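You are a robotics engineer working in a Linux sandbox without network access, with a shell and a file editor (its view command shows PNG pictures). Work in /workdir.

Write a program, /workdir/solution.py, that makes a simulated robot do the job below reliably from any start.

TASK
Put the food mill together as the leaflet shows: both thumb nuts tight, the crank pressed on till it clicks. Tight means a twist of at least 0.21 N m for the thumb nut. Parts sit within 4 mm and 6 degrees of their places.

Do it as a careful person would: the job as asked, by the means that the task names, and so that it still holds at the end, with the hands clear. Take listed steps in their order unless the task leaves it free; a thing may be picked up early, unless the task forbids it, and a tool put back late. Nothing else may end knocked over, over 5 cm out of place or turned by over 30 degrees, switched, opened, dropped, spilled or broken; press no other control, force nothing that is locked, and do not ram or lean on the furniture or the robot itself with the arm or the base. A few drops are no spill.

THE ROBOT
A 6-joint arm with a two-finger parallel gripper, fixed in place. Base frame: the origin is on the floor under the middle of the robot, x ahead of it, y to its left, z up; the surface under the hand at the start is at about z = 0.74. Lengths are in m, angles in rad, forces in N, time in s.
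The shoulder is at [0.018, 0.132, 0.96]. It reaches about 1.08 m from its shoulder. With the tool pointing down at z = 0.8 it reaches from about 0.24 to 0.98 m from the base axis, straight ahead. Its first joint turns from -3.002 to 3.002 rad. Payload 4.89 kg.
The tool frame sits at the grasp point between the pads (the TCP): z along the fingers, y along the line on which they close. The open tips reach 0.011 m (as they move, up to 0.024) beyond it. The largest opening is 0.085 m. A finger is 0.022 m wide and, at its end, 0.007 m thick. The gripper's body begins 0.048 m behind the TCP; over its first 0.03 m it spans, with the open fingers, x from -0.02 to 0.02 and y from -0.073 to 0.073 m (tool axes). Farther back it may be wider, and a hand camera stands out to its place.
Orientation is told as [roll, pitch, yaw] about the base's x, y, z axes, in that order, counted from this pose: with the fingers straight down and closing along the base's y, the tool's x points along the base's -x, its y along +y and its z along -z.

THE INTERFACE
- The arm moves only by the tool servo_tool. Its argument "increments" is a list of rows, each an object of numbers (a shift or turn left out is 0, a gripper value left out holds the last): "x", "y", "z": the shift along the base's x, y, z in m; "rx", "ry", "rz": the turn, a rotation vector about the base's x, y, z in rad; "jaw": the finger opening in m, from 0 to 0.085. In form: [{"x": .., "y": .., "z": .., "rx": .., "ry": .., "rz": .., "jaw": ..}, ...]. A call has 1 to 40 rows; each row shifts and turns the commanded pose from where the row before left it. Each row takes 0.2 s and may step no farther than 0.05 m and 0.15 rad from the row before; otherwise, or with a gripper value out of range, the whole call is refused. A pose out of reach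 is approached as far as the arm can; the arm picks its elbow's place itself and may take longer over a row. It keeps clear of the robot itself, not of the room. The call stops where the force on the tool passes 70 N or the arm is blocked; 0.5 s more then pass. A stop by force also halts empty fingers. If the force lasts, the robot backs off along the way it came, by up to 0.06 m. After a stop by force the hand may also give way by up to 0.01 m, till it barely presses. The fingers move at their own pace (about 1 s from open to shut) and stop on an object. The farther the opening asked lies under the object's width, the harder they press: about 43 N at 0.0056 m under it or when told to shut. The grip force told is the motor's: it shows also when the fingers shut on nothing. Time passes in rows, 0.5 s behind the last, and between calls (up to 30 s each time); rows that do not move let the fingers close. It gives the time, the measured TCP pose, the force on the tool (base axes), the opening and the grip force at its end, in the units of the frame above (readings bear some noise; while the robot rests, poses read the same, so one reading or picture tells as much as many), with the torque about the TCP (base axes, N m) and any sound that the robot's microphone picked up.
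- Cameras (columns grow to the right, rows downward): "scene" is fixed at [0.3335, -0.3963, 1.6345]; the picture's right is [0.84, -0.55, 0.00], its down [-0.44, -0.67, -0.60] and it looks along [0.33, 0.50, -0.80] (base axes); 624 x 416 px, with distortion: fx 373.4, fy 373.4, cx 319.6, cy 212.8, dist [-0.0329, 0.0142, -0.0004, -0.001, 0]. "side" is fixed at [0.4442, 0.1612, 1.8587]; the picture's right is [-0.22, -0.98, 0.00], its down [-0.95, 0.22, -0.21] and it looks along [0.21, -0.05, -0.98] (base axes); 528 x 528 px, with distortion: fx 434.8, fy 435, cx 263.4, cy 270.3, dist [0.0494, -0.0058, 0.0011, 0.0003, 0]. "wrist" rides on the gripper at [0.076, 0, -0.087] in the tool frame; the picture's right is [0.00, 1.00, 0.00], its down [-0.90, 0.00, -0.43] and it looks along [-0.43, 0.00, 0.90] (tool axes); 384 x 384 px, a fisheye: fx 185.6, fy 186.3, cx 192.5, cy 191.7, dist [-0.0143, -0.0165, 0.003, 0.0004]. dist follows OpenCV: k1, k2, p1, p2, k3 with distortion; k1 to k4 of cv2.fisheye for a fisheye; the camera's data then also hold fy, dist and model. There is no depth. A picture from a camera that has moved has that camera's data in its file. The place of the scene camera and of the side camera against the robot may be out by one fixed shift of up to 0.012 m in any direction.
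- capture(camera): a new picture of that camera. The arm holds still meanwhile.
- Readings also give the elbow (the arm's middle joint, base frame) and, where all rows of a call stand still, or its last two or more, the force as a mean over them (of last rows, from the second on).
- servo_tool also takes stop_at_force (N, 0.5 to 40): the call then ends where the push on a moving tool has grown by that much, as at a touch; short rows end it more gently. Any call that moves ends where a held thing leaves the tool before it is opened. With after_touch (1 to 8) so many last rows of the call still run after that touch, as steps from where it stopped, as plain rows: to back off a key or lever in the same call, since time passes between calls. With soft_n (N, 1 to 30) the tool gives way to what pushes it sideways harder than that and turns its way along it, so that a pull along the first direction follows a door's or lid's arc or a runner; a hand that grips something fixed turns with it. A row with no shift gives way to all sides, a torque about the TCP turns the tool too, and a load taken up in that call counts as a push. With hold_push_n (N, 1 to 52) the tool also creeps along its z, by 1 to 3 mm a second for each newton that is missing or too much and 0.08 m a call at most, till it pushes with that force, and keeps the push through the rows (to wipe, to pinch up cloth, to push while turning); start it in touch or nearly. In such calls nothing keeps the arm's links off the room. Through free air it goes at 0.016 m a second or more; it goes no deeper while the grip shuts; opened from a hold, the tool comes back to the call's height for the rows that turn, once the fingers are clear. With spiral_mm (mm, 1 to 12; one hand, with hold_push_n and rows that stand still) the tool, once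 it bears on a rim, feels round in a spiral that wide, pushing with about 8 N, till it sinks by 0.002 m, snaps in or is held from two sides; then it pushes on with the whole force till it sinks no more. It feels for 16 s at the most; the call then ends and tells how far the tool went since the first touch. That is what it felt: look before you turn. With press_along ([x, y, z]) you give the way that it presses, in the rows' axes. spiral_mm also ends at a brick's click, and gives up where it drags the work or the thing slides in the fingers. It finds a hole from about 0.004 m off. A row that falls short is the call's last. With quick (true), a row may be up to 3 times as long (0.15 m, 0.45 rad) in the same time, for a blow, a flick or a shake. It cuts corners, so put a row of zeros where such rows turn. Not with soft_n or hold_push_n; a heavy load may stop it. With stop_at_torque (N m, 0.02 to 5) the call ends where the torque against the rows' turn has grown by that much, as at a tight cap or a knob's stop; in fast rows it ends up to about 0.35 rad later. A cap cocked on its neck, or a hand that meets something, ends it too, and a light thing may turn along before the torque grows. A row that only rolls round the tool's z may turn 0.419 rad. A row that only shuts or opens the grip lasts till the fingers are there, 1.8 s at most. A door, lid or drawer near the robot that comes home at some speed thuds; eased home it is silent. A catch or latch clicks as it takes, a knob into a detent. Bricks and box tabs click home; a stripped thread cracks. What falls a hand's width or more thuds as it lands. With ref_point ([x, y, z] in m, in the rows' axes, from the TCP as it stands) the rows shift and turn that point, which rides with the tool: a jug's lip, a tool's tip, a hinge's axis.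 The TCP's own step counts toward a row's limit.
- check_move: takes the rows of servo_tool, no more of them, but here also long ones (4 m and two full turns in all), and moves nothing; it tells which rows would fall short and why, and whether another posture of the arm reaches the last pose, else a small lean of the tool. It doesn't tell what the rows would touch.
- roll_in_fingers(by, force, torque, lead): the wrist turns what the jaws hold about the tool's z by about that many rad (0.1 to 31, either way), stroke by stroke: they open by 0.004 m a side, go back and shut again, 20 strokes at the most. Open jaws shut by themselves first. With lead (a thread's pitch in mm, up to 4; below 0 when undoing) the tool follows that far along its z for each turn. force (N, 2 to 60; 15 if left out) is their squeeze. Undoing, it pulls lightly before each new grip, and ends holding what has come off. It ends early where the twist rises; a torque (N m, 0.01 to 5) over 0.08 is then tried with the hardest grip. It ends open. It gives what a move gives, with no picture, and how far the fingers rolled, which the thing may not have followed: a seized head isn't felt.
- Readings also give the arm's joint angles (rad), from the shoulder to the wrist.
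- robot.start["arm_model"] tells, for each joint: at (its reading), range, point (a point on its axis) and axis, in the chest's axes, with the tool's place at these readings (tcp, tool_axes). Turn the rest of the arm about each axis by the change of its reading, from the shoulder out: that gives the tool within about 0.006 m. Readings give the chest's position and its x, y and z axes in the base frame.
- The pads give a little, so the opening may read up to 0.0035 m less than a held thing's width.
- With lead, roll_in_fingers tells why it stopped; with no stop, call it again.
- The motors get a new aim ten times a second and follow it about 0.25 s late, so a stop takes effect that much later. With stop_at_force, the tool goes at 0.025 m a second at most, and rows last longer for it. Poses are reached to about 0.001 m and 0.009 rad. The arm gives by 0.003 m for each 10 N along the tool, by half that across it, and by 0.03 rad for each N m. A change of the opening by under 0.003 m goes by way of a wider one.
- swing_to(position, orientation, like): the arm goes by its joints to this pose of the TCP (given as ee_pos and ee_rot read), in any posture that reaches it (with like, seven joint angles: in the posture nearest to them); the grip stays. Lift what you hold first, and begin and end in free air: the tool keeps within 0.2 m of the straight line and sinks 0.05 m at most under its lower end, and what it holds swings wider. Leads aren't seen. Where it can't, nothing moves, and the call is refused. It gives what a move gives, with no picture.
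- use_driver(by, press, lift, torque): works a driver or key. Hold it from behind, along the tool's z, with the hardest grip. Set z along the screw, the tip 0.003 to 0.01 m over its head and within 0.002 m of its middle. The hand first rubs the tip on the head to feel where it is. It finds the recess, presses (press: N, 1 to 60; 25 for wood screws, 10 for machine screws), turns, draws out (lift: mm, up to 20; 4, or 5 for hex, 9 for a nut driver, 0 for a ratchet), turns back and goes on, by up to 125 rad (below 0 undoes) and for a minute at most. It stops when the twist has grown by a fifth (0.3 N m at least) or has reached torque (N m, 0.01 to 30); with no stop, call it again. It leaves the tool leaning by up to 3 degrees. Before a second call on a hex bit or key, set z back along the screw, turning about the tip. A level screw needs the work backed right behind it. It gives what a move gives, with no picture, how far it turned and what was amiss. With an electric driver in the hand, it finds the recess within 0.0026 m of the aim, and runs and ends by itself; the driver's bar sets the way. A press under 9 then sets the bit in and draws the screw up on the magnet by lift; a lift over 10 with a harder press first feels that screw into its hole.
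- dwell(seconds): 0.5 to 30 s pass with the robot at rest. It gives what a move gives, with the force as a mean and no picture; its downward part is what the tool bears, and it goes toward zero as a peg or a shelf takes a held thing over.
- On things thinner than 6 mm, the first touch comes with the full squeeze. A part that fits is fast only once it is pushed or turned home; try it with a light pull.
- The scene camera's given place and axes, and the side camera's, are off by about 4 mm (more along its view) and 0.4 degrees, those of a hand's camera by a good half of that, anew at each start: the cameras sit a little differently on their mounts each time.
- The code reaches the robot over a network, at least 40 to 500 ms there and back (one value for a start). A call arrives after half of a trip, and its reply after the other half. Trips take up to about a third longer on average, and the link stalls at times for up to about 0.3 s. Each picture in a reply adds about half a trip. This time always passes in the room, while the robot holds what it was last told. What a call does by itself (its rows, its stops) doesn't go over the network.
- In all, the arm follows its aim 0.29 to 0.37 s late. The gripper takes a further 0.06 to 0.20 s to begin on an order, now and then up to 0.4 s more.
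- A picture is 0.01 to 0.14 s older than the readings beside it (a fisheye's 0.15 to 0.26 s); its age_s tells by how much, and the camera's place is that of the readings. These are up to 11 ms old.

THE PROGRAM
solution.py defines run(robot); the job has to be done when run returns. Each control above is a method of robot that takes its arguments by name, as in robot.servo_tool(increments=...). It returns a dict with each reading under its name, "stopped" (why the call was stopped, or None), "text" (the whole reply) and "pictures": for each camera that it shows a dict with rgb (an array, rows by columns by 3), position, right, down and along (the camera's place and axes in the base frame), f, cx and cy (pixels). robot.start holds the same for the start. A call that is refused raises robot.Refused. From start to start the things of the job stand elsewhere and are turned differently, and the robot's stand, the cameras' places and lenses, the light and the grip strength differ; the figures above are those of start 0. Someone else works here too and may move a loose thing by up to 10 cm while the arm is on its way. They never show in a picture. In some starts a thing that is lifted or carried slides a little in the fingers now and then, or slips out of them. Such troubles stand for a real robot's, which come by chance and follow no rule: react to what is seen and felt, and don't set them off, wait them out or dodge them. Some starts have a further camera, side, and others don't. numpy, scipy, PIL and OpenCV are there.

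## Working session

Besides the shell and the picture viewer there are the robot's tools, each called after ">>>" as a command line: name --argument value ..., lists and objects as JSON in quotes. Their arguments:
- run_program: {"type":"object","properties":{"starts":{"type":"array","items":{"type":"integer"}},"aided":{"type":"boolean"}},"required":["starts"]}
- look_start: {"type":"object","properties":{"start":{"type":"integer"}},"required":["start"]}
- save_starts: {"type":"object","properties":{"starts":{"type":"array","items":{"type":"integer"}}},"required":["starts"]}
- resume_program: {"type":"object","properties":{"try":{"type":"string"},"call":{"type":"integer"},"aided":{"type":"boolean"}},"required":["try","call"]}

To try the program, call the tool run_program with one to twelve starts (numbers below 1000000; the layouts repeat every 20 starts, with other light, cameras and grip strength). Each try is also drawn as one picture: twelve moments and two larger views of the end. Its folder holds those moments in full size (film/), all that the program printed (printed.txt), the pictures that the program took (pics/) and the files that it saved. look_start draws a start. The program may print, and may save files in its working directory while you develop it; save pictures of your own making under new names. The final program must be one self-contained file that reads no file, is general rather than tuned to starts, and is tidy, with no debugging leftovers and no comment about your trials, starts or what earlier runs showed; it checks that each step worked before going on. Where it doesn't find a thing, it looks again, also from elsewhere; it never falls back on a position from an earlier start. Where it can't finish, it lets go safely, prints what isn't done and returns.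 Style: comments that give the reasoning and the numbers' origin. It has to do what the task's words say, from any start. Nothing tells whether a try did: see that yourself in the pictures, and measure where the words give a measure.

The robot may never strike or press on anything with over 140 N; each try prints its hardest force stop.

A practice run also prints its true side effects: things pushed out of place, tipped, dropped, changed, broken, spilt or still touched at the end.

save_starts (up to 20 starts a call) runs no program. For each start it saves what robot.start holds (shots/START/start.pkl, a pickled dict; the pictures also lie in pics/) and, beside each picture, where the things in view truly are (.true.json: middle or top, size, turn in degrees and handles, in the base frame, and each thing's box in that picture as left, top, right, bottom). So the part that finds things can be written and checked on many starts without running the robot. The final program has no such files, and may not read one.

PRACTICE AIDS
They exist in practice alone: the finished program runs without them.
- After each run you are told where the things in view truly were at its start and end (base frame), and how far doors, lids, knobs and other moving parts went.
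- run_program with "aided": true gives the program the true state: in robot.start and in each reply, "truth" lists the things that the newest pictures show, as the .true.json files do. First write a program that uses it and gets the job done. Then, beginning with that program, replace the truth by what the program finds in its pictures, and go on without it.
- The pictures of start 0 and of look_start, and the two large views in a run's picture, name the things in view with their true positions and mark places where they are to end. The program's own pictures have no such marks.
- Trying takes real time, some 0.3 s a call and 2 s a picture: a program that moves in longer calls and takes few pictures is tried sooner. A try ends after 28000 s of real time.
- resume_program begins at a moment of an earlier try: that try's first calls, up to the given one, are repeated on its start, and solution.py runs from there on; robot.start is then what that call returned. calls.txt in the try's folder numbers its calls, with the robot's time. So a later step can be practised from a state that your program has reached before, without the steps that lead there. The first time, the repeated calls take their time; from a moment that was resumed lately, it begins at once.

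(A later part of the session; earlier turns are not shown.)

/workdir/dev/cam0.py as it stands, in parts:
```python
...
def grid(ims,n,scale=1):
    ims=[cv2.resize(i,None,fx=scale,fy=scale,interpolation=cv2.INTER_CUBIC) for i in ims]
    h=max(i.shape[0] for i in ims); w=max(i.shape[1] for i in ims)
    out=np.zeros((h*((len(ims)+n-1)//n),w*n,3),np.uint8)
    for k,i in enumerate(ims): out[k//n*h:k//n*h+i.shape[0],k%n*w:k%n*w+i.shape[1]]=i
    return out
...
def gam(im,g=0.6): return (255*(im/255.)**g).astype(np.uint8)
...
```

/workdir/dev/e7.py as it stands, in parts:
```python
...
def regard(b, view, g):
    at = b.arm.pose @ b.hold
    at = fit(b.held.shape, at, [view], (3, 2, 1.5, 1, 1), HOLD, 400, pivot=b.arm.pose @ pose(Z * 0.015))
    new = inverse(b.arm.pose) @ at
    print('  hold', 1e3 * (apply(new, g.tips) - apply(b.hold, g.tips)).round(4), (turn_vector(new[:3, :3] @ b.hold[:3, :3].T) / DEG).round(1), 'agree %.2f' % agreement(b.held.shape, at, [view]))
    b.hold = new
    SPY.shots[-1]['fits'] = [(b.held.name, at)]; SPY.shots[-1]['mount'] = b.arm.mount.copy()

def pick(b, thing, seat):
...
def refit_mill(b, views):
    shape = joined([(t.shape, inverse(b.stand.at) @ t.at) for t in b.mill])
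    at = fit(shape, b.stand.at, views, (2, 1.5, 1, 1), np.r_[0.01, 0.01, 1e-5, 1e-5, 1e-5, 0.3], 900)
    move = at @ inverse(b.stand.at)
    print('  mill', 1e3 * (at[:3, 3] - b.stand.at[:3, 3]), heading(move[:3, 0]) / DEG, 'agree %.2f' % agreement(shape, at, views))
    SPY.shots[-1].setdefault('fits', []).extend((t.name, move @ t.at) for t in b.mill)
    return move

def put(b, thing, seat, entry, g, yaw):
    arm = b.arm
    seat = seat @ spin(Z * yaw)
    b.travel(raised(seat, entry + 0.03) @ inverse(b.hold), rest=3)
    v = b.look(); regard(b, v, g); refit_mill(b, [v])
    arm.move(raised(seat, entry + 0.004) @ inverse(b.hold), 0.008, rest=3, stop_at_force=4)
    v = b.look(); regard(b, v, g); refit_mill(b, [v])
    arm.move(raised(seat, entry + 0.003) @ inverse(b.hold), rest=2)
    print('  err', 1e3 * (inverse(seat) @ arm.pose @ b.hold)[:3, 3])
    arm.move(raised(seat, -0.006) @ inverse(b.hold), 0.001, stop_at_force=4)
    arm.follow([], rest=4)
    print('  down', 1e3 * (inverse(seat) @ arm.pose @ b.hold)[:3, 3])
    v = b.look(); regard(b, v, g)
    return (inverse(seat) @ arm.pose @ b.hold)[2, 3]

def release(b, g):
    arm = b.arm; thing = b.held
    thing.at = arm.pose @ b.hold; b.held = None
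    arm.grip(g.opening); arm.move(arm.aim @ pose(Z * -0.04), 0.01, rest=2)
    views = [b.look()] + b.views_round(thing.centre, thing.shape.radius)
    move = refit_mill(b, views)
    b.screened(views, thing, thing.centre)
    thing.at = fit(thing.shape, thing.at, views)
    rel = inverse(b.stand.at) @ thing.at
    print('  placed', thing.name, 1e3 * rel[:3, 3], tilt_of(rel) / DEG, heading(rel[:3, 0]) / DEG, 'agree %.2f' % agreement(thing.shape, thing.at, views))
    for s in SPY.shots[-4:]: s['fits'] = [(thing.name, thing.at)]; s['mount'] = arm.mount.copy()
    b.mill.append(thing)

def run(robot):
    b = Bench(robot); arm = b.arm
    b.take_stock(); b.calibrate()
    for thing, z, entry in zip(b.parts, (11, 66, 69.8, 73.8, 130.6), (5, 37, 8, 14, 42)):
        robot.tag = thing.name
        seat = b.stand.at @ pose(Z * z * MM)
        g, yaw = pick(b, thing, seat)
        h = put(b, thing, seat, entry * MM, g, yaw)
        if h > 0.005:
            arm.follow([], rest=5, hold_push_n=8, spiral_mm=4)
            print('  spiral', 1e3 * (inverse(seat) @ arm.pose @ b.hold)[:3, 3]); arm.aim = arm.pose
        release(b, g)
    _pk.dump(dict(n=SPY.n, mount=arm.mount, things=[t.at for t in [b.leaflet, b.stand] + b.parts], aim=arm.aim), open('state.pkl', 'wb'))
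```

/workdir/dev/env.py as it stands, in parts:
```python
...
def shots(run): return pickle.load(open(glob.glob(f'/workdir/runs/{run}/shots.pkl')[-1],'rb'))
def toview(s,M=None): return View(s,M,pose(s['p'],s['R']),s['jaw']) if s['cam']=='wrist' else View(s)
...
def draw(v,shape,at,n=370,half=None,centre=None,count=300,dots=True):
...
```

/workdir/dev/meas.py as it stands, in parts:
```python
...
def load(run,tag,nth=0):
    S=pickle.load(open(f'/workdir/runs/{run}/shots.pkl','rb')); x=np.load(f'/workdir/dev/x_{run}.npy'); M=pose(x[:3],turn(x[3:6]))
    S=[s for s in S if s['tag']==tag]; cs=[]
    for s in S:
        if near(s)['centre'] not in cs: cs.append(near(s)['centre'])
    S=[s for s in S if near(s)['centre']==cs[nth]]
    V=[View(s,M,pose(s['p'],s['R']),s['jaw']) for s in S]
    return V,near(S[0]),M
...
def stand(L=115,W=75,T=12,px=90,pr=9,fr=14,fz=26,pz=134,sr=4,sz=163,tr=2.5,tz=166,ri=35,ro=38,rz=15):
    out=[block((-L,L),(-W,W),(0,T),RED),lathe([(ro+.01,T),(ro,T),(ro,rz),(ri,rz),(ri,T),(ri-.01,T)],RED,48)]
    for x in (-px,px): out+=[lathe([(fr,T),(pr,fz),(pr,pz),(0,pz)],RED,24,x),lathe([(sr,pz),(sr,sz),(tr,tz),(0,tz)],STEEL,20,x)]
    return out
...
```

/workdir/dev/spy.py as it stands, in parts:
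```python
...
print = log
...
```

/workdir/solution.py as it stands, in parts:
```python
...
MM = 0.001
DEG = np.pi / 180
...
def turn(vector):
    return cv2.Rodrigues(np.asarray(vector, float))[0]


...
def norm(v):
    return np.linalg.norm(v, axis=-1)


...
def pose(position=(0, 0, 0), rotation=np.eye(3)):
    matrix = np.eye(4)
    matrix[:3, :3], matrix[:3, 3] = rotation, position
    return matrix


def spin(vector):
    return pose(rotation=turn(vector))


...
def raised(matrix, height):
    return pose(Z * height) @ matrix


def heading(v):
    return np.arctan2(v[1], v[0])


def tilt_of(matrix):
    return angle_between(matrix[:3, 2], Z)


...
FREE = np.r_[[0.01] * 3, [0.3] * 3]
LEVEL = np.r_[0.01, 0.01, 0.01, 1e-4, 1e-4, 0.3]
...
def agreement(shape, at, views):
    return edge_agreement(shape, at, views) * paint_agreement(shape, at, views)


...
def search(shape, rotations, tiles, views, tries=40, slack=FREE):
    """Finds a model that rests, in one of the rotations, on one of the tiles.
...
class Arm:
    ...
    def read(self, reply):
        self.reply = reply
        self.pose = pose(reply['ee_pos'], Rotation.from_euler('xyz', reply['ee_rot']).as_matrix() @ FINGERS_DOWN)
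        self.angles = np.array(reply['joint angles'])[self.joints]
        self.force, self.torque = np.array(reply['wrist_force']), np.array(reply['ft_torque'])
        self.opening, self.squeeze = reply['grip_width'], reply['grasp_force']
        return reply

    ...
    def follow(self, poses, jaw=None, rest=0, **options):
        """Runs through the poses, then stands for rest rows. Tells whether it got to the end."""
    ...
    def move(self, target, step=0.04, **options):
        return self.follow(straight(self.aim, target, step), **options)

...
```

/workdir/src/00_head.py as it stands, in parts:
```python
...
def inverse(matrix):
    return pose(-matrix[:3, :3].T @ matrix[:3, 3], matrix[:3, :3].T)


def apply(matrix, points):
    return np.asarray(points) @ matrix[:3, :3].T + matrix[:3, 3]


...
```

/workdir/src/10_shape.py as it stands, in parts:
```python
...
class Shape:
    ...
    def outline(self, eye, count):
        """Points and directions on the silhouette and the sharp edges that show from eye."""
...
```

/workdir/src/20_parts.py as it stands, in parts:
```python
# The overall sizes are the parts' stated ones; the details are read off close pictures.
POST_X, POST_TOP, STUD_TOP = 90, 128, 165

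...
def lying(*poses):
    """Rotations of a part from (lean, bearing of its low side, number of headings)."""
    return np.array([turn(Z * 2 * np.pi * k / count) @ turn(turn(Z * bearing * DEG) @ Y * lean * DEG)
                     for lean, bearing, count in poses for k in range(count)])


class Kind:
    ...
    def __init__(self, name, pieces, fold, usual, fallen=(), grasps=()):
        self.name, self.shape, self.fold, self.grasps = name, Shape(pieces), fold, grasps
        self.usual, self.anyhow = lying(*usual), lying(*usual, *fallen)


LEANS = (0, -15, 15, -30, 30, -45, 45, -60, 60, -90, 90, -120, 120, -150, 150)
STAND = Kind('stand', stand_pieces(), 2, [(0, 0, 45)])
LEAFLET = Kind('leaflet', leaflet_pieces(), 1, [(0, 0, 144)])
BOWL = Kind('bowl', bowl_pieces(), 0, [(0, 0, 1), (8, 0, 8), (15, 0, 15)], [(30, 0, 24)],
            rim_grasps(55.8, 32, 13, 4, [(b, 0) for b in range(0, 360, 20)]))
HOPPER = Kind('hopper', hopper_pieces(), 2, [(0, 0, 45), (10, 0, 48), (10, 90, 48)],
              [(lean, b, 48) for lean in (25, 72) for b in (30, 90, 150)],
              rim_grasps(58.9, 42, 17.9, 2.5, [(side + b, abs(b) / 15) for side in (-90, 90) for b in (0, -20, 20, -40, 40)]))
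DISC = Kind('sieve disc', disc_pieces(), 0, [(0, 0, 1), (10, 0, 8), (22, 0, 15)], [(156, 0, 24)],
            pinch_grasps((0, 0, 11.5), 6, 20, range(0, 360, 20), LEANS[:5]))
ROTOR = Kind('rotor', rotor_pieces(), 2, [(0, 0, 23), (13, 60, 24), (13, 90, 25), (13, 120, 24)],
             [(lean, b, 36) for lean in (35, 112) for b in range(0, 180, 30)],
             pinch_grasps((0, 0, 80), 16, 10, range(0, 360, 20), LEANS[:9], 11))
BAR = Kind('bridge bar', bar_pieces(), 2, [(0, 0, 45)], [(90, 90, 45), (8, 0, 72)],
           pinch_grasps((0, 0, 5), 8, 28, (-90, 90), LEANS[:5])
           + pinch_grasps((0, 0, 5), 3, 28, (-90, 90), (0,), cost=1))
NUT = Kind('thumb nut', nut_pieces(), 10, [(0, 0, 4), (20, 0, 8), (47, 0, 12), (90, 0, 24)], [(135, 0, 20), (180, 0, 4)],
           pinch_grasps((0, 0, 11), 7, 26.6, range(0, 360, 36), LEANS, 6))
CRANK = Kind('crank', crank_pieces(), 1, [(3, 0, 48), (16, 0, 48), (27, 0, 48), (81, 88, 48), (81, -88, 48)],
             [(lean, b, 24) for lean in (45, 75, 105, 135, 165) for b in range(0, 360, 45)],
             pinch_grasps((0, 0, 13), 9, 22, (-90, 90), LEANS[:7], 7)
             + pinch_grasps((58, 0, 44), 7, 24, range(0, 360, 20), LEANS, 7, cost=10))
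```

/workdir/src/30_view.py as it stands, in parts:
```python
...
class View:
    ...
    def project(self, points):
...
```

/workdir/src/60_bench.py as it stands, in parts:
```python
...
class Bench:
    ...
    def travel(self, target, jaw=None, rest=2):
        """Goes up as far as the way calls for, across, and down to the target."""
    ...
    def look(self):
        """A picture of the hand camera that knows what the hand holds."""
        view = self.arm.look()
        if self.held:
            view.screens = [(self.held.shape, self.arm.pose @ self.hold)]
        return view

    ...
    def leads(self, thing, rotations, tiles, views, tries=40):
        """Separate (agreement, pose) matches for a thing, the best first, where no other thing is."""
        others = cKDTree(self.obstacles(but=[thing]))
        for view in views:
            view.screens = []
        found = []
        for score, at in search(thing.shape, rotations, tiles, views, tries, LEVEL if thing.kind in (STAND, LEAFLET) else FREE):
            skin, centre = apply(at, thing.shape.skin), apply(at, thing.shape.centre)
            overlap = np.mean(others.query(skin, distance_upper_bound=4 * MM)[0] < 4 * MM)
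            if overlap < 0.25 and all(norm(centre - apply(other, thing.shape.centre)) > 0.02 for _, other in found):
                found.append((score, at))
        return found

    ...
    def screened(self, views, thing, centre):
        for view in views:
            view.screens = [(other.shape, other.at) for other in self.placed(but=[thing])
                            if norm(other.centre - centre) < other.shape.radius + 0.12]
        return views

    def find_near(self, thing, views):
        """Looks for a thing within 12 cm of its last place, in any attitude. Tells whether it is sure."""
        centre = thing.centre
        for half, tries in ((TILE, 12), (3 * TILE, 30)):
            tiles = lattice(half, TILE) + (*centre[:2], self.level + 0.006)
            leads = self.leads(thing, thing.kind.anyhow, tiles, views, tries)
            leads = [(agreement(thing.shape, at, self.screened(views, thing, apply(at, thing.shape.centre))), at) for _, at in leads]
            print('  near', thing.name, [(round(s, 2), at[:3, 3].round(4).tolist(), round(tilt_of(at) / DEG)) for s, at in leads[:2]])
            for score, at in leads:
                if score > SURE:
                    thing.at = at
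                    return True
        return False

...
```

```bash
cd /workdir/runs/009_start1; grep -v captu log.txt | sed -n '11,200p' | grep -v "^#.*'n': [0-9]*, 'd': \[[-0-9., ]*\]\(, 'jaw': 0.085\)\?} .* w 0.08[45]" | cut -c1-260
```

```text
leaflet 0.844867432334717 [ 0.9266 -0.0072  0.7424]
stand 0.7280999532379508 [ 0.7081 -0.0059  0.7385]
bowl 0.7192724203297532 [0.5915 0.3148 0.7451]
hopper 0.7320424729559609 [0.7984 0.2449 0.746 ]
sieve disc 0.9158421417909581 [ 0.6113 -0.2249  0.7462]
rotor 0.7640728515390018 [ 0.7477 -0.2371  0.7502]
bridge bar 0.7235023410323608 [ 0.8527 -0.3121  0.7601]
thumb nut 0.8058003709969818 [ 0.5881 -0.3269  0.7464]
thumb nut 0.697951343162222 [ 0.7535 -0.1548  0.7363]
crank 0.5621636320982732 [ 0.8697 -0.0465  0.739 ]
  near stand [(0.54, [0.7072, -0.0061, 0.7393], 0)]
  near stand [(0.54, [0.7072, -0.0061, 0.7393], 0), (0.15, [0.7059, 0.0703, 0.741], 0)]
mount [ 0.0002 -0.0019 -0.0023] [-0.0011  0.0012  0.0005] stand [ 0.7051 -0.0054  0.7399] 0.7013166282466481
  near bowl [(0.77, [0.5885, 0.3149, 0.7491], 0)]
plan 34 64 2.6713321398473773 (3.141592653589793, 0.007521334809966241, 0.026181841891182514) 0
#42 servo {'n': 8, 'd': [-17.4, -181.5, -10.7], 'jaw': 0.026} 112.9 [0.5963, 0.2407, 0.8637] F [0.9, 1.0, -0.6] [0.04, -0.29, 0.05] T [0.0, -0.01, 0.02] w 0.0263 0.1 
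  hover [0.5885 0.3147 0.749 ] 0.35818774018913974 0.7550396582938564
#44 servo {'stop_at_force': 6, 'n': 4, 'd': [-1.6, 13.2, -58.4]} 116.9 [0.5947, 0.254, 0.8049] F [-0.5, 0.3, 0.0] [0.4, 0.37, 0.0] T [0.01, -0.02, -0.01] w 0.0263 0.1 
#45 servo {'n': 3, 'd': [0.0, 0.0, 0.0], 'jaw': 0.0} 119.0 [0.5948, 0.2542, 0.8054] F [-0.2, 0.8, 1.1] [0.35, 0.73, 0.93] T [0.24, 0.02, -0.04] w 0.0056 43.4 
#46 servo {'n': 7, 'd': [0.0, 0.0, 50.0]} 121.2 [0.5944, 0.2542, 0.8546] F [0.4, -0.7, -1.8] [-0.16, 0.13, -1.7] T [-0.12, -0.02, 0.01] w 0.0056 43.4 
  hold [ 1.7 -1.1  0.2] [ 1.2 -0.   0.6] agree 0.79
#48 servo {'n': 22, 'd': [49.5, -270.9, -13.0]} 126.8 [0.6441, -0.0168, 0.8415] F [-0.1, 0.5, -2.4] [0.26, -0.22, -2.18] T [-0.02, 0.1, 0.01] w 0.0056 44.0 
  hold [-0.2 -0.3  0. ] [-0.4  0.4 -0.2] agree 0.80
  mill [-0.6241  0.0601 -0.    ] -0.13416219868031862 agree 0.64
#50 servo {'stop_at_force': 4, 'n': 7, 'd': [0.4, 0.4, -25.8]} 129.6 [0.6452, -0.0162, 0.8158] F [-0.2, 0.1, -1.9] [0.09, 0.17, -2.07] T [-0.04, 0.15, -0.02] w 0.0056 43.4 
  hold [-0.2 -0.3  0. ] [-0.   0.2 -0.2] agree 0.83
  mill [ 0.4011 -0.0126  0.    ] 0.329780690753432 agree 0.71
#52 servo {'n': 3, 'd': [0.2, 0.3, -1.0]} 131.3 [0.6452, -0.0162, 0.815] F [-0.4, 0.5, -1.8] [0.13, -0.16, -1.9] T [-0.03, 0.16, -0.01] w 0.0056 43.7 
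  err [ 0.2872 -0.2583  7.8752]
#53 servo {'stop_at_force': 4, 'n': 14, 'd': [0.0, 0.0, -14.0]} 133.9 [0.6455, -0.0162, 0.8089] F [0.3, 1.2, 1.0]  T [0.03, 0.09, -0.04] w 0.0056 43.4 stopped in row 10: the force on the tool changed by as much as was asked; the commanded pose now lies on the 
#54 servo {'n': 4, 'd': [0.0, 0.0, 0.0]} 135.6 [0.6454, -0.0162, 0.8089] F [0.6, -0.1, 0.0] [0.11, -0.22, 0.12] T [0.01, 0.07, -0.02] w 0.0056 43.0 
  down [0.0381 0.0122 1.8976]
  hold [-0.3  0.1 -0. ] [-0.1  0.2  0.1] agree 0.81
#56 servo {'n': 2, 'd': [0.0, 0.0, 0.0], 'jaw': 0.026} 137.6 [0.6456, -0.0162, 0.8091] F [-0.2, -0.4, -0.4] [-0.15, 0.07, -0.11] T [-0.01, 0.01, -0.01] w 0.026 0.1 
#57 servo {'n': 7, 'd': [-9.9, -1.7, 38.7]} 139.8 [0.6357, -0.0182, 0.8475] F [-0.5, 0.0, -0.3] [-0.01, 0.13, -0.02] T [-0.02, 0.01, 0.01] w 0.026 0.2 
  mill [-0.0773  0.0498 -0.002 ] 0.016658147058086624 agree 0.24
  placed bowl [-0.7652  0.0211 13.1817] 0.21767770589950322 179.23783317707085 agree 0.81
  near hopper [(0.75, [0.7958, 0.245, 0.7485], 0)]
plan 12 16 2.816127645116043 (3.141592653589793, 0.008146703658871459, 0.04175331427614538) 0.0
#71 servo {'n': 16, 'd': [-126.7, -131.4, -32.9], 'jaw': 0.0245} 163.4 [0.7144, 0.2267, 0.8706] F [-0.6, -0.5, -0.8] [0.4, -0.18, 0.04] T [0.0, 0.0, 0.0] w 0.0247 0.2 
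  hover [0.7958 0.245  0.7489] 0.9154036357342331 0.6494217092335034
#73 servo {'stop_at_force': 6, 'n': 4, 'd': [17.2, 5.1, -57.1]} 167.4 [0.7312, 0.2313, 0.8139] F [-0.1, 0.2, 0.2] [0.34, 0.22, 0.19] T [0.01, -0.03, -0.02] w 0.0247 0.0 
#74 servo {'n': 3, 'd': [0.0, 0.0, 0.0], 'jaw': 0.0} 169.4 [0.7315, 0.2313, 0.8146] F [0.4, -0.2, 2.5] [0.67, -0.46, 1.95] T [0.15, -0.42, -0.09] w 0.0037 41.0 
#75 servo {'n': 7, 'd': [0.0, 0.0, 50.0]} 171.7 [0.7303, 0.2317, 0.864] F [0.6, -1.6, -1.8] [0.46, 0.06, -2.05] T [-0.03, 0.13, 0.0] w 0.0037 40.4 
  hold [ 1.  -0.7 -0. ] [ 2.  -0.5  0.3] agree 0.61
#77 servo {'n': 16, 'd': [-92.5, -237.5, 74.5]} 176.0 [0.6378, -0.0062, 0.9388] F [0.7, 0.2, -1.5] [0.2, -0.24, -2.14] T [-0.02, 0.14, -0.03] w 0.0037 40.8 
  hold [ 0.6 -0.3 -0.1] [-0.2 -0.4  0.4] agree 0.61
  mill [-0.2894  0.1636 -0.0001] -0.08306945336028311 agree 0.67
#79 servo {'stop_at_force': 4, 'n': 7, 'd': [0.3, -0.8, -25.9]} 178.8 [0.6387, -0.0074, 0.913] F [-1.2, 0.4, -2.2] [0.19, -0.23, -1.74] T [0.0, 0.21, 0.0] w 0.0037 40.7 
  hold [ 0.1 -0.3 -0.1] [ 0.3 -0.   0.1] agree 0.63
  mill [ 0.0919  0.1077 -0.0002] -0.0593312062705121 agree 0.73
#81 servo {'n': 3, 'd': [0.2, -0.1, -1.1]} 180.6 [0.6389, -0.0074, 0.9118] F [-0.2, -0.6, -2.2] [-0.31, -0.14, -2.41] T [-0.01, 0.14, 0.02] w 0.0037 41.1 
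  err [ 0.2648  0.1521 40.2885]
#82 servo {'stop_at_force': 4, 'n': 40, 'd': [0.0, 0.0, -40.0]} 182.6 [0.6388, -0.0076, 0.9092] F [-0.7, -0.5, -1.4]  T [-0.02, 0.07, 0.04] w 0.0037 41.3 stopped in row 7: the force on the tool changed by as much as was asked; the commanded pose now lies on th
#83 servo {'n': 4, 'd': [0.0, 0.0, 0.0]} 184.3 [0.6391, -0.0077, 0.9096] F [0.5, 0.3, 0.1] [-0.09, 0.12, 0.21] T [-0.06, -0.05, -0.04] w 0.0037 40.6 
  down [ 0.5628  0.4173 38.1541]
  hold [-0.  -0.1 -0.1] [-0.4 -0.7 -0. ] agree 0.65
#85 servo {'hold_push_n': 8, 'spiral_mm': 4, 'n': 5, 'd': [0.0, 0.0, 0.0]} 190.1 [0.6451, -0.0083, 0.8923] F [-0.6, 0.5, -1.1] [-2.14, -0.23, 2.52] T [-0.19, 0.06, 0.09] w 0.0037 41.1 the tool went since the first touch: [0.0056, -0.0007, -0.0164] | stopped in
  spiral [-2.0203 -8.9173 23.854 ]
#86 servo {'n': 2, 'd': [0.0, 0.0, 0.0], 'jaw': 0.0245} 191.8 [0.645, -0.0083, 0.8925] F [-0.3, -0.1, -0.1] [-0.08, -0.02, -0.34] T [0.0, 0.0, 0.02] w 0.0247 0.1 
#87 servo {'n': 6, 'd': [-15.6, 1.2, 36.8]} 193.8 [0.6298, -0.0064, 0.9289] F [-1.2, -0.1, 0.5] [-0.28, -0.2, 0.12] T [-0.02, 0.01, -0.04] w 0.0247 0.0 
  mill [-0.0198 -0.0833 -0.0003] 0.022534379226626777 agree 0.31
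  placed hopper [-8.984  -0.4132 88.9081] 11.130302342373346 -176.3581333206 agree 0.68
  near sieve disc [(0.97, [0.6089, -0.2233, 0.7514], 180)]
Traceback (most recent call last):
  File "solution.py", line 1142, in run
    try: _run(SPY)
         ~~~~^^^^^
  File "solution.py", line 1105, in run
    g, yaw = pick(b, thing, seat)
             ~~~~^^^^^^^^^^^^^^^^
  File "solution.py", line 1049, in pick
    g, yaw = plan(b, thing, seat)
             ~~~~^^^^^^^^^^^^^^^^
  File "solution.py", line 1034, in plan
    o = min(out, key=lambda o: o[0]); print('plan', len(best), len(out), o[0], o[2:], o[1].cost)
ValueError: min() iterable argument is empty

cpu 52.365409936
```

View /workdir/runs/009_start1/film.png

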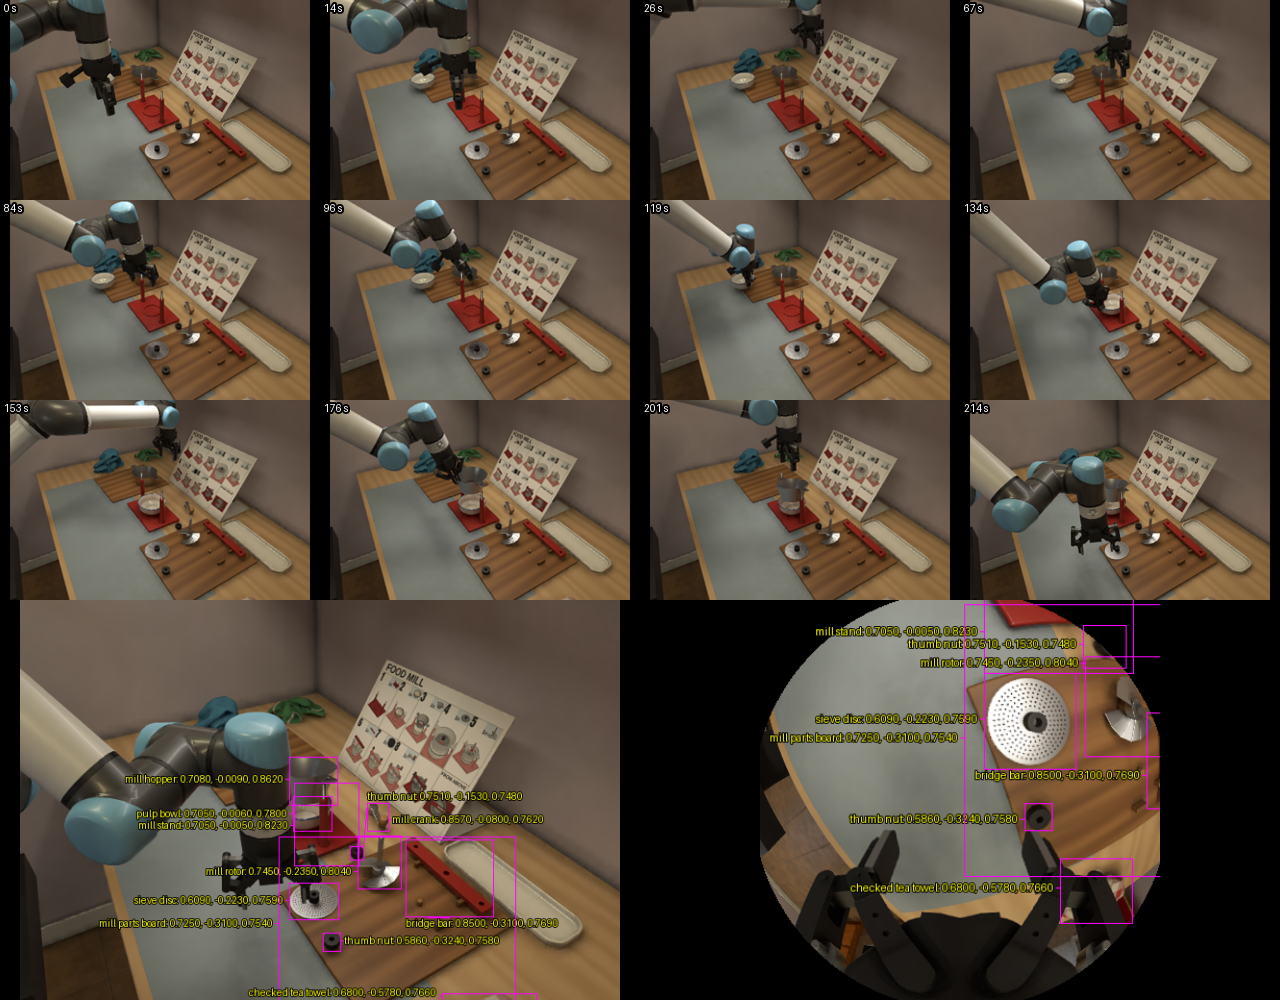

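```bash
cd /workdir/dev; cat >> env.py <<'E'
KINDS={k.name:k for k in (STAND,LEAFLET,BOWL,HOPPER,DISC,ROTOR,BAR,NUT,CRANK)}
def full(s,scale=2.6,dots=True,g=0.7):
    v=toview(s,s.get('mount')); im=gam(cv2.resize(v.rgb,None,fx=scale,fy=scale,interpolation=cv2.INTER_CUBIC),g).copy()
    for k,(n,at) in enumerate(s.get('fits',[]) if dots else []):
        p,_=KINDS[n].shape.outline(apply(inverse(at),v.eye),400); p=apply(at,p)
        for q in (v.project(p)+.5)*scale-.5:
            x,y=np.round(q).astype(int)
            if 0<=x<im.shape[1]-1 and 0<=y<im.shape[0]-1: im[y:y+2,x:x+2]=(0,255,0) if k==0 else (0,200,255)
    cv2.putText(im,str(s['n']),(3,14),0,.5,(255,255,0)); return im
def shot(run,n): return [s for s in shots(run) if s['n']==n][0]
E
python3 -c "
from env import *
put('a',full(shot('009*',80)))"
```

```text
(no output)
```

View /workdir/v/a.png

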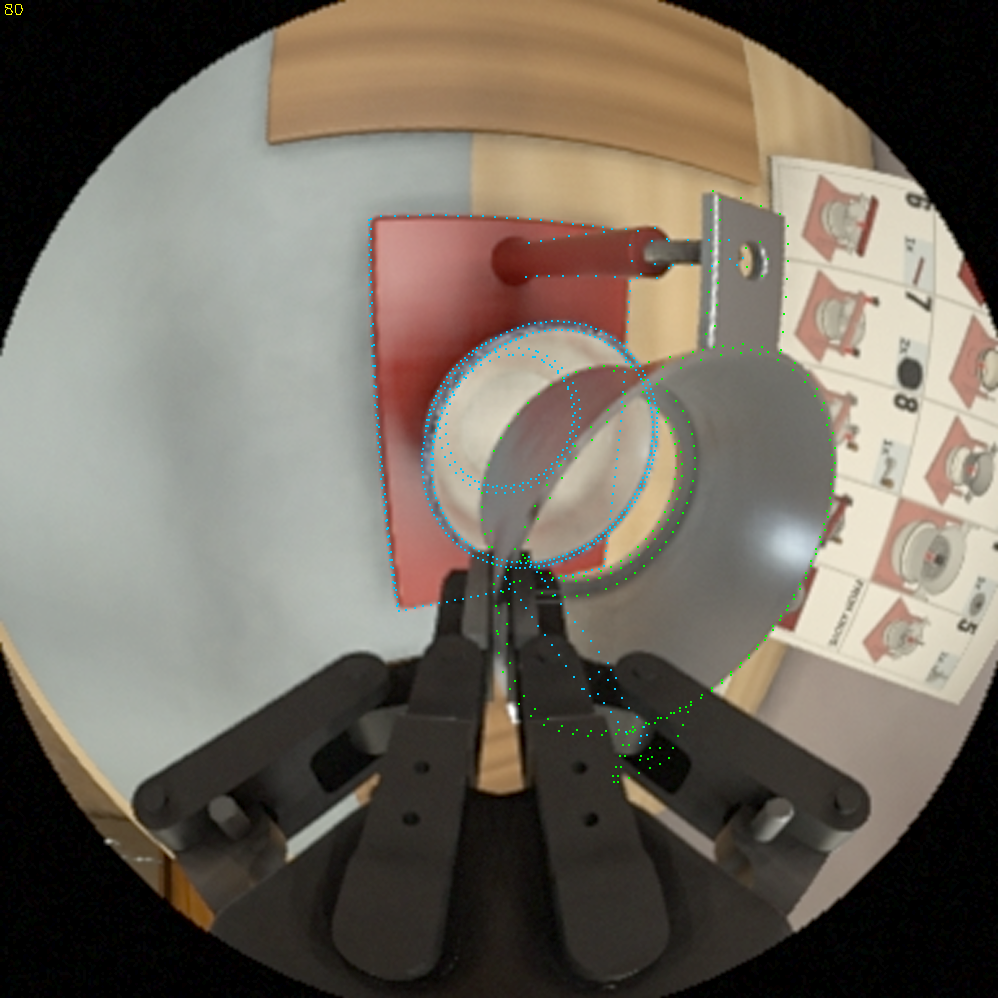

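```bash
cd /workdir/dev; python3 - <<'E'
s=open('../src/60_bench.py').read()
s=s.replace("""            leads = [(agreement(thing.shape, at, self.screened(views, thing, apply(at, thing.shape.centre))), at) for _, at in leads]
""","""            leads = [(thing.kind.odds(at) * agreement(thing.shape, at, self.screened(views, thing, at[:3, 3])), at)
                     for _, at in leads[:6]]
            leads.sort(key=lambda lead: -lead[0])
""")
s=s.replace("""        for score, at in search(thing.shape, rotations, tiles, views, tries, LEVEL if thing.kind in (STAND, LEAFLET) else FREE):
            skin, centre = apply(at, thing.shape.skin), apply(at, thing.shape.centre)
            overlap = np.mean(others.query(skin, distance_upper_bound=4 * MM)[0] < 4 * MM)
            if overlap < 0.25 and all(norm(centre - apply(other, thing.shape.centre)) > 0.02 for _, other in found):
                found.append((score, at))
        return found""","""        for score, at in search(thing.shape, rotations, tiles, views, tries, LEVEL if thing.kind in (STAND, LEAFLET) else FREE):
            overlap = np.mean(others.query(apply(at, thing.shape.skin), distance_upper_bound=4 * MM)[0] < 4 * MM)
            if overlap < 0.25:
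                found.append((score, at))
        return found""")
s=s.replace("Separate (agreement, pose) matches","(agreement, pose) matches")
open('../src/60_bench.py','w').write(s)
s=open('../src/20_parts.py').read()
s=s.replace("""        self.usual, self.anyhow = lying(*usual), lying(*usual, *fallen)
""","""        self.usual, self.anyhow = lying(*usual), lying(*usual, *fallen)

    def odds(self, at):
        \"\"\"A part is taken to have fallen over only where that matches clearly better.\"\"\"
        return 1.0 if abs(np.arccos(self.usual[:, 2, 2]) - tilt_of(at)).min() < 15 * DEG else 0.85
""")
s=s.replace("90, 128, 165","90, 128, 166")
open('../src/20_parts.py','w').write(s)
s=open('e7.py').read()
a=s.index('def put(b'); e=s.index('def release')
s=s[:a]+'''def put(b, thing, seat, entry, g, yaw, holes):
    arm = b.arm
    seat = seat @ spin(Z * yaw)
    b.travel(raised(seat, entry + 0.03) @ inverse(b.hold), rest=3)
    v = b.look(); regard(b, v, g); refit_mill(b, [v])
    arm.move(raised(seat, entry + 0.005) @ inverse(b.hold), 0.008, rest=3, stop_at_force=4)
    v = b.look(); regard(b, v, g); refit_mill(b, [v])
    rng = np.random.default_rng(0)
    P = rng.normal(size=(1500, 3)) * (0.9 * MM, 0.9 * MM, 0.4 * MM if holes else 0); W = np.ones(len(P))
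    def far(a, c): d = a - c; return np.hypot(d[..., 0], abs(d[..., 1]) + abs(d[..., 2]))
    near = (far(P[:300, None], P) < 0.7 * MM).astype(np.float32)
    deep = entry - (0.004 if thing.kind is not BAR else 0.012)
    for k in range(40):
        o = P[(near @ W).argmax()] if k else np.zeros(3)
        goal = seat @ pose((o[0], o[1], 0), turn(Z * o[2] / 0.09)) @ inverse(b.hold)
        arm.move(raised(goal, entry + 0.003), rest=1)
        ok = arm.move(raised(goal, deep), 0.001, stop_at_force=3)
        rel = inverse(seat) @ arm.pose @ b.hold
        m = np.r_[rel[:2, 3], heading(rel[:3, 0]) * 0.09 * holes]
        print('  peck', k, (1e3 * o).round(1), (1e3 * m).round(2), 'z %.1f' % (1e3 * rel[2, 3]), ok, arm.torque)
        if ok: break
        W *= 1 - 0.9 * (far(P, m) < 0.6 * MM)
    if ok and entry > 0.01:
        arm.move(raised(goal, deep - 0.003), 0.001, stop_at_force=3)
        mid = arm.pose
        for d in (X, -X, Y, -Y):
            arm.move(mid, rest=1)
            arm.move(pose(seat[:3, :3] @ d * 0.004) @ mid, 0.0003, stop_at_force=2.5)
            rel = inverse(seat) @ arm.pose @ b.hold
            print('  probe', d, (1e3 * rel[:3, 3]).round(2), round(heading(rel[:3, 0]) * 90, 2), (arm.force @ seat[:3, :3]).round(1))
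            SPY.shots[-1].setdefault('probe', []).append((seat, d, arm.pose))
        arm.move(mid, rest=1)
    arm.move(raised(goal, -0.008), 0.0015, stop_at_force=4)
    arm.follow([], rest=4)
    print('  down', 1e3 * (inverse(seat) @ arm.pose @ b.hold)[:3, 3], arm.reply['mean force'])
    v = b.look(); regard(b, v, g)
    return (inverse(seat) @ arm.pose @ b.hold)[2, 3]

'''+s[e:]
a=s.index('    for thing, z, entry in zip'); e=s.index('    _pk.dump(dict')
s=s[:a]+'''    for thing, z, entry in zip(b.parts, (11, 66, 69.8, 73.8, 130.6), (9, 38, 9, 15, 42)):
        robot.tag = thing.name
        seat = b.stand.at @ pose(Z * z * MM)
        if thing.kind is ROTOR: seat[:2, 3] = b.mill[-1].centre[:2]
        g, yaw = pick(b, thing, seat)
        h = put(b, thing, seat, entry * MM, g, yaw, thing.kind in (HOPPER, BAR))
        release(b, g)
'''+s[e:]
open('e7.py','w').write(s)
E
cat ../src/*.py e7.py spy.py > ../solution.py
```

```text
(no output)
```

>>> run_program --starts '[1]' --aided true

```text
start 1: the program crashed; ended at 234 s after 113 calls; force stops 0; side effects: none; picture: runs/010_start1/film.png
truly, at the start (base frame, m): mill stand middle [0.705, -0.005, 0.823], turned -90.0 degrees; pulp bowl middle [0.588, 0.315, 0.776], turned 74.0 degrees; mill hopper middle [0.795, 0.245, 0.782], turned 103.0 degrees; sieve disc middle [0.609, -0.223, 0.759], turned -12.0 degrees; mill rotor middle [0.745, -0.235, 0.804], turned 180.0 degrees; bridge bar middle [0.85, -0.31, 0.769], turned -90.0 degrees; thumb nut middle [0.751, -0.153, 0.748], turned -51.0 degrees; thumb nut middle [0.586, -0.324, 0.758], turned 115.0 degrees; mill crank middle [0.857, -0.08, 0.762], turned -105.0 degrees; mill parts board middle [0.725, -0.31, 0.754],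 turned -90.0 degrees
truly, at the end (base frame, m): mill stand middle [0.705, -0.005, 0.823], turned -90.0 degrees; pulp bowl middle [0.67, 0.343, 0.776], turned 74.0 degrees; mill hopper middle [0.705, -0.002, 0.862], turned -89.0 degrees; sieve disc middle [0.609, -0.223, 0.759], turned -12.0 degrees; mill rotor middle [0.745, -0.235, 0.804], turned 180.0 degrees; bridge bar middle [0.85, -0.31, 0.769], turned -90.0 degrees; thumb nut middle [0.751, -0.153, 0.748], turned -51.0 degrees; thumb nut middle [0.586, -0.324, 0.758], turned 115.0 degrees; mill crank middle [0.857, -0.08, 0.762], turned -105.0 degrees; mill parts board middle [0.725, -0.31, 0.754], turned -90.0 degrees; checked tea towel middle [0.68, -0.578, 0.766], its own corners [[0.692, -0.51, 0.741], [0.584, -0.544, 0.741], [0.619, -0.638, 0.741], [0.705, -0.53, 0.778]], 21% lying open
Traceback (most recent call last):
  File "solution.py", line 1168, in run
    try: _run(SPY)
         ~~~~^^^^^
  File "solution.py", line 1134, in run
    g, yaw = pick(b, thing, seat)
             ~~~~^^^^^^^^^^^^^^^^
  File "solution.py", line 1054, in pick
    g, yaw = plan(b, thing, seat)
             ~~~~^^^^^^^^^^^^^^^^
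  File "solution.py", line 1039, in plan
    o = min(out, key=lambda o: o[0]); print('plan', len(best), len(out), o[0], o[2:], o[1].cost)
ValueError: min() iterable argument is empty
```

```bash
cd /workdir/runs/010_start1; grep -v '^#' log.txt | sed -n '12,200p' | cut -c1-160
```

```text
mount [ 0.0003 -0.0018 -0.0022] [-0.001   0.0011  0.0002] stand [ 0.705  -0.0053  0.7398] 0.7050108628960929
  near bowl [(0.76, [0.5885, 0.3146, 0.7489], 0), (0.76, [0.5885, 0.3148, 0.7489], 0)]
plan 34 64 2.6569192415708702 (0.0, 0.007521334809966241, 0.026455209627566936) 0
  hover [0.5884 0.3147 0.7489] 0.4198456136968161 0.7555154901471438
  hold [1.6 0.1 0. ] [-1.1  6.7  0. ] agree 0.06
  hold [ 1.1 -0.1  0. ] [ 0.3 -0.6 -0.4] agree 0.02
  mill [-0.1668 -0.1028  0.    ] -0.03170426821922401 agree 0.69
  hold [ 3.   0.4 -0.1] [-3.   1.6 -0.8] agree 0.01
  mill [-0.2637 -0.1848 -0.0002] -0.009704204496752078 agree 0.72
  peck 0 [0. 0. 0.] [-0.16  0.14 -0.  ] z 5.1 True [0.01 0.05 0.04]
  down [ 0.4372  0.9445 -7.6879] [0.03, 0.13, 0.07]
  hold [-0.8 -0.3  0.2] [ 1.4 -1.9 -0.1] agree 0.00
  mill [ 0.1529  0.0275 -0.0026] 0.019570267264005455 agree 0.72
  placed bowl [16.4799 -4.1244  7.1655] 16.24541217254452 4.14402607411854 agree 0.00
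  near hopper [(0.76, [0.7957, 0.2449, 0.7491], 1), (0.76, [0.7958, 0.245, 0.7494], 1)]
plan 12 16 2.7052678390287537 (0.0, 0.008122255918369143, 0.06147357419218524) 0.0
  hover [0.7958 0.2448 0.749 ] 1.025712644312503 0.7187542292102985
  hold [2.2 0.5 0.1] [-1.7 -2.1 -1.3] agree 0.61
  hold [ 0.5  0.4 -0. ] [-1.   0.2 -0.5] agree 0.72
  mill [-0.0049  0.2018 -0.    ] 0.09919828808255197 agree 0.30
  hold [-0.2  0.2 -0. ] [ 0.1 -0.   0. ] agree 0.77
  mill [ 0.0291 -0.0632  0.    ] 0.1005685289268044 agree 0.27
  peck 0 [0. 0. 0.] [-0.   -0.63 -0.41] z 37.6 False [ 0.01 -0.14 -0.01]
  peck 1 [-0.3  0.1  0. ] [-1.15  0.12  0.41] z 35.0 True [ 0.19  0.09 -0.02]
  probe [1. 0. 0.] [-1.15  0.35 33.09] 0.58 [-0.2  0.2  1.1]
  probe [-1. -0. -0.] [-3.45  0.95 32.93] 0.14 [ 0.4  0.  -0. ]
  probe [0. 1. 0.] [-1.25  1.12 33.07] 0.14 [-0.6 -0.3  0.1]
  probe [-0. -1. -0.] [-1.55  0.52 33.04] 0.77 [ 1.2  0.4 -2.2]
  down [-1.7427  0.7695 30.4091] [2.36, -1.07, -0.64]
  hold [-1.5  0.1 -0.3] [0.9 2.6 0.9] agree 0.76
  mill [-0.1296  0.0227  0.    ] 0.04329271767062915 agree 0.16
  placed hopper [-9.487   2.645  89.7642] 10.479032107806988 0.7258557957314076 agree 0.72
  near sieve disc [(0.94, [0.6089, -0.2235, 0.748], 1), (0.94, [0.6089, -0.2235, 0.7479], 1)]
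Traceback (most recent call last):
  File "solution.py", line 1168, in run
    try: _run(SPY)
         ~~~~^^^^^
  File "solution.py", line 1134, in run
    g, yaw = pick(b, thing, seat)
             ~~~~^^^^^^^^^^^^^^^^
  File "solution.py", line 1054, in pick
    g, yaw = plan(b, thing, seat)
             ~~~~^^^^^^^^^^^^^^^^
  File "solution.py", line 1039, in plan
    o = min(out, key=lambda o: o[0]); print('plan', len(best), len(out), o[0], o[2:], o[1].cost)
ValueError: min() iterable argument is empty

cpu 64.51988920699999
```

```bash
cd /workdir/dev; grep -A30 'plan 12' ../runs/010_start1/log.txt | grep '^#' | cut -c1-215 | head -16; python3 -c "
from env import *
S=[s for s in shots('010*') if s['tag']=='hopper']
print([s['n'] for s in S])
s=[s for s in S if 'probe' in s][0]; print(s['probe'][0][0]); print(s['R'])
put('a',grid([full(s,1.9)[20:620,30:700],full(S[4],1.9)[20:620,30:700]],2))"
```

```text
#72 servo {'n': 14, 'd': [-128.9, -130.9, -33.9], 'jaw': 0.0245} 163.4 [0.711, 0.2278, 0.87] F [-1.2, -0.2, -0.1] [0.19, 0.07, -0.24] T [0.02, 0.01, 0.01] w 0.0247 0.2 
#73 captu {'camera': 'wrist'} 
#74 servo {'stop_at_force': 6, 'n': 4, 'd': [18.7, 3.3, -57.2]} 167.4 [0.7297, 0.2308, 0.8133] F [-0.7, -0.4, 0.3] [0.1, -0.13, 0.17] T [-0.01, -0.03, -0.04] w 0.0247 0.0 
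#75 servo {'n': 3, 'd': [0.0, 0.0, 0.0], 'jaw': 0.0} 169.5 [0.73, 0.2307, 0.8141] F [-0.6, 1.1, 2.6] [-0.31, -0.11, 1.6] T [0.08, -0.3, 0.04] w 0.0038 41.3 
#76 servo {'n': 7, 'd': [0.0, 0.0, 50.0]} 171.7 [0.729, 0.2296, 0.8636] F [0.0, 0.1, -2.9] [-0.07, -0.14, -1.91] T [-0.03, 0.09, 0.01] w 0.0038 40.3 
#77 captu {'camera': 'wrist'} 
#78 servo {'n': 35, 'd': [42.1, -239.2, 76.9]} 179.9 [0.772, -0.01, 0.9411] F [0.0, -0.8, -2.3] [0.47, -0.1, -2.72] T [-0.01, -0.1, -0.02] w 0.0038 40.6 
#79 captu {'camera': 'wrist'} 
#80 servo {'stop_at_force': 4, 'n': 7, 'd': [0.1, -0.4, -25.1]} 182.7 [0.7722, -0.0096, 0.9148] F [1.7, 0.0, -2.4] [0.03, -0.21, -2.06] T [0.02, -0.15, 0.0] w 0.0038 41.3 
#81 captu {'camera': 'wrist'} 
#82 servo {'n': 2, 'd': [-0.3, 0.2, -1.9]} 184.3 [0.7721, -0.0096, 0.9128] F [-0.5, -1.1, -2.3]  T [-0.01, -0.12, 0.02] w 0.0038 41.0 
#83 servo {'stop_at_force': 3, 'n': 8, 'd': [0.0, 0.0, -7.0]} 186.5 [0.7713, -0.0095, 0.9093] F [-0.7, -0.1, -2.0]  T [0.01, -0.14, -0.01] w 0.0038 40.9 stopped in row 8: the force on the tool changed by as much as 
#84 servo {'n': 2, 'd': [0.7, 0.2, 3.5]} 187.8 [0.7726, -0.0102, 0.9127] F [0.4, -0.6, -3.0]  T [0.02, -0.13, 0.04] w 0.0038 40.7 
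#85 servo {'stop_at_force': 3, 'n': 8, 'd': [0.0, 0.0, -7.0]} 190.3 [0.7721, -0.0092, 0.9066] F [-1.1, 0.6, 0.7]  T [0.19, 0.09, -0.02] w 0.0038 41.0 
#86 servo {'stop_at_force': 3, 'n': 4, 'd': [0.0, 0.0, -3.0]} 192.2 [0.7723, -0.0093, 0.9046] F [0.5, 0.8, -1.5]  T [0.08, -0.04, -0.01] w 0.0038 40.7 stopped in row 4: the force on the tool changed by as much as wa
#87 servo {'n': 2, 'd': [0.0, 0.0, 0.0]} 193.5 [0.7723, -0.0091, 0.9048] F [0.6, -0.7, 0.7] [0.26, -0.16, 0.17] T [0.15, 0.02, 0.03] w 0.0038 40.6 
[67, 69, 71, 73, 77, 79, 81, 98, 101, 103, 105, 107]
[[-0.    1.    0.    0.71]
 [-1.   -0.    0.   -0.01]
 [ 0.   -0.    1.    0.81]
 [ 0.    0.    0.    1.  ]]
[[ 0.05  0.93 -0.36]
 [ 1.   -0.04  0.04]
 [ 0.02 -0.36 -0.93]]
```

View /workdir/v/a.png

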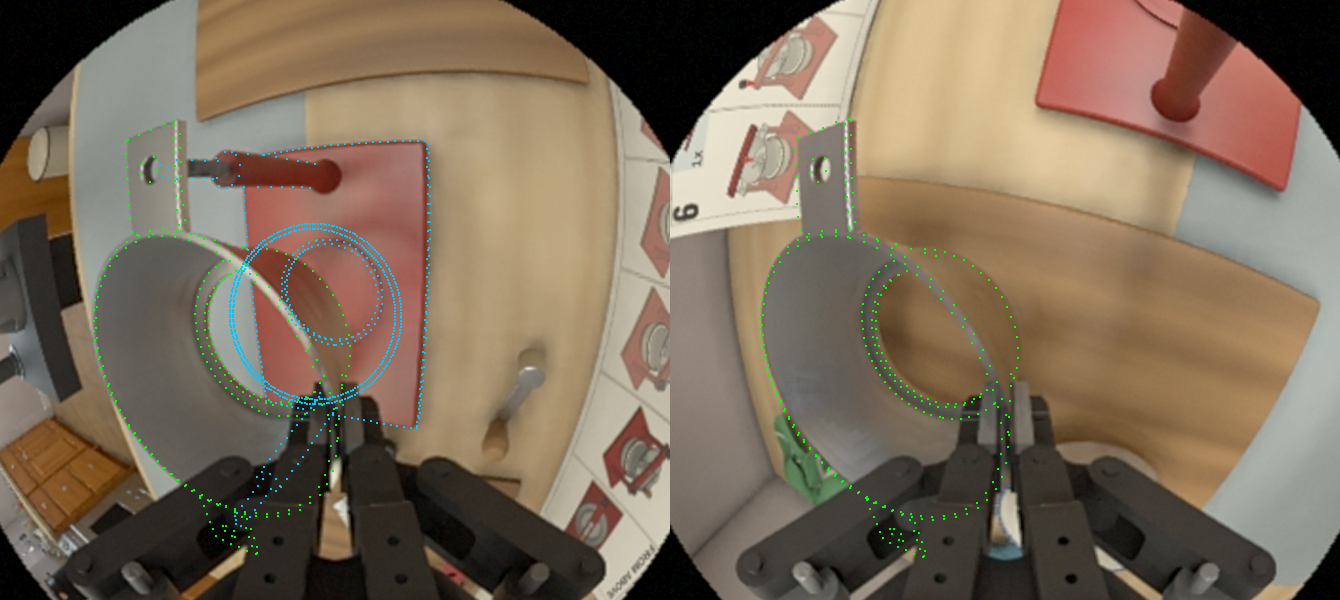

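```bash
cd /workdir/dev; python3 -c "
from env import *
from collections import Counter
for r in ('006_start13','006_start6','009*','010*'):
    S=shots(r); print(r,Counter(s['tag'] for s in S if s['cam']=='wrist'))
print(np.load('x_006_start13.npy')*1e3,np.load('x_006_start6.npy')*1e3)
ims=[]
for r,n in (('009*',80),('010*',81)):
    s=shot(r,n); v=toview(s,s['mount']); at=s['fits'][0][1]; st=s['fits'][1][1]
    e=min((-1,1),key=lambda e:norm(apply(at,(e*.09,0,.063))-v.eye))
    ims.append(draw(v,HOPPER.shape,at,440,0.022,(e*.09,0,.063),2500))
    e=min((-1,1),key=lambda e:norm(apply(st,(e*.09,0,.15))-v.eye))
    s=shot(r,n-2); v=toview(s,s['mount']); st=s['fits'][1][1]
    ims.append(draw(v,STAND.shape,st,440,0.022,(e*.09,0,.148),3500))
    ims.append(draw(v,HOPPER.shape,s['fits'][0][1],440,0.07,(0,0,.03),500))
put('a',grid(ims,3))"
```

```text
006_start13 Counter({'mill stand': 7, 'mill rotor': 7, 'pulp bowl': 6, 'mill crank': 6, 'sieve disc': 5, 'bridge bar': 5, 'mill hopper': 4, 'thumb nut': 4})
006_start6 Counter({'thumb nut': 14, 'mill stand': 7, 'sieve disc': 7, 'bridge bar': 7, 'mill crank': 7, 'pulp bowl': 5, 'mill rotor': 5, 'mill hopper': 4})
009* Counter({'': 17, 'bowl': 12, 'hopper': 12, 'sieve disc': 3})
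010* Counter({'': 17, 'bowl': 12, 'hopper': 12, 'sieve disc': 3})
[-2.58  1.41  1.01 -2.77 -0.58  3.76] [-1.56 -1.81  1.39 -3.92 -2.3   2.32]
```

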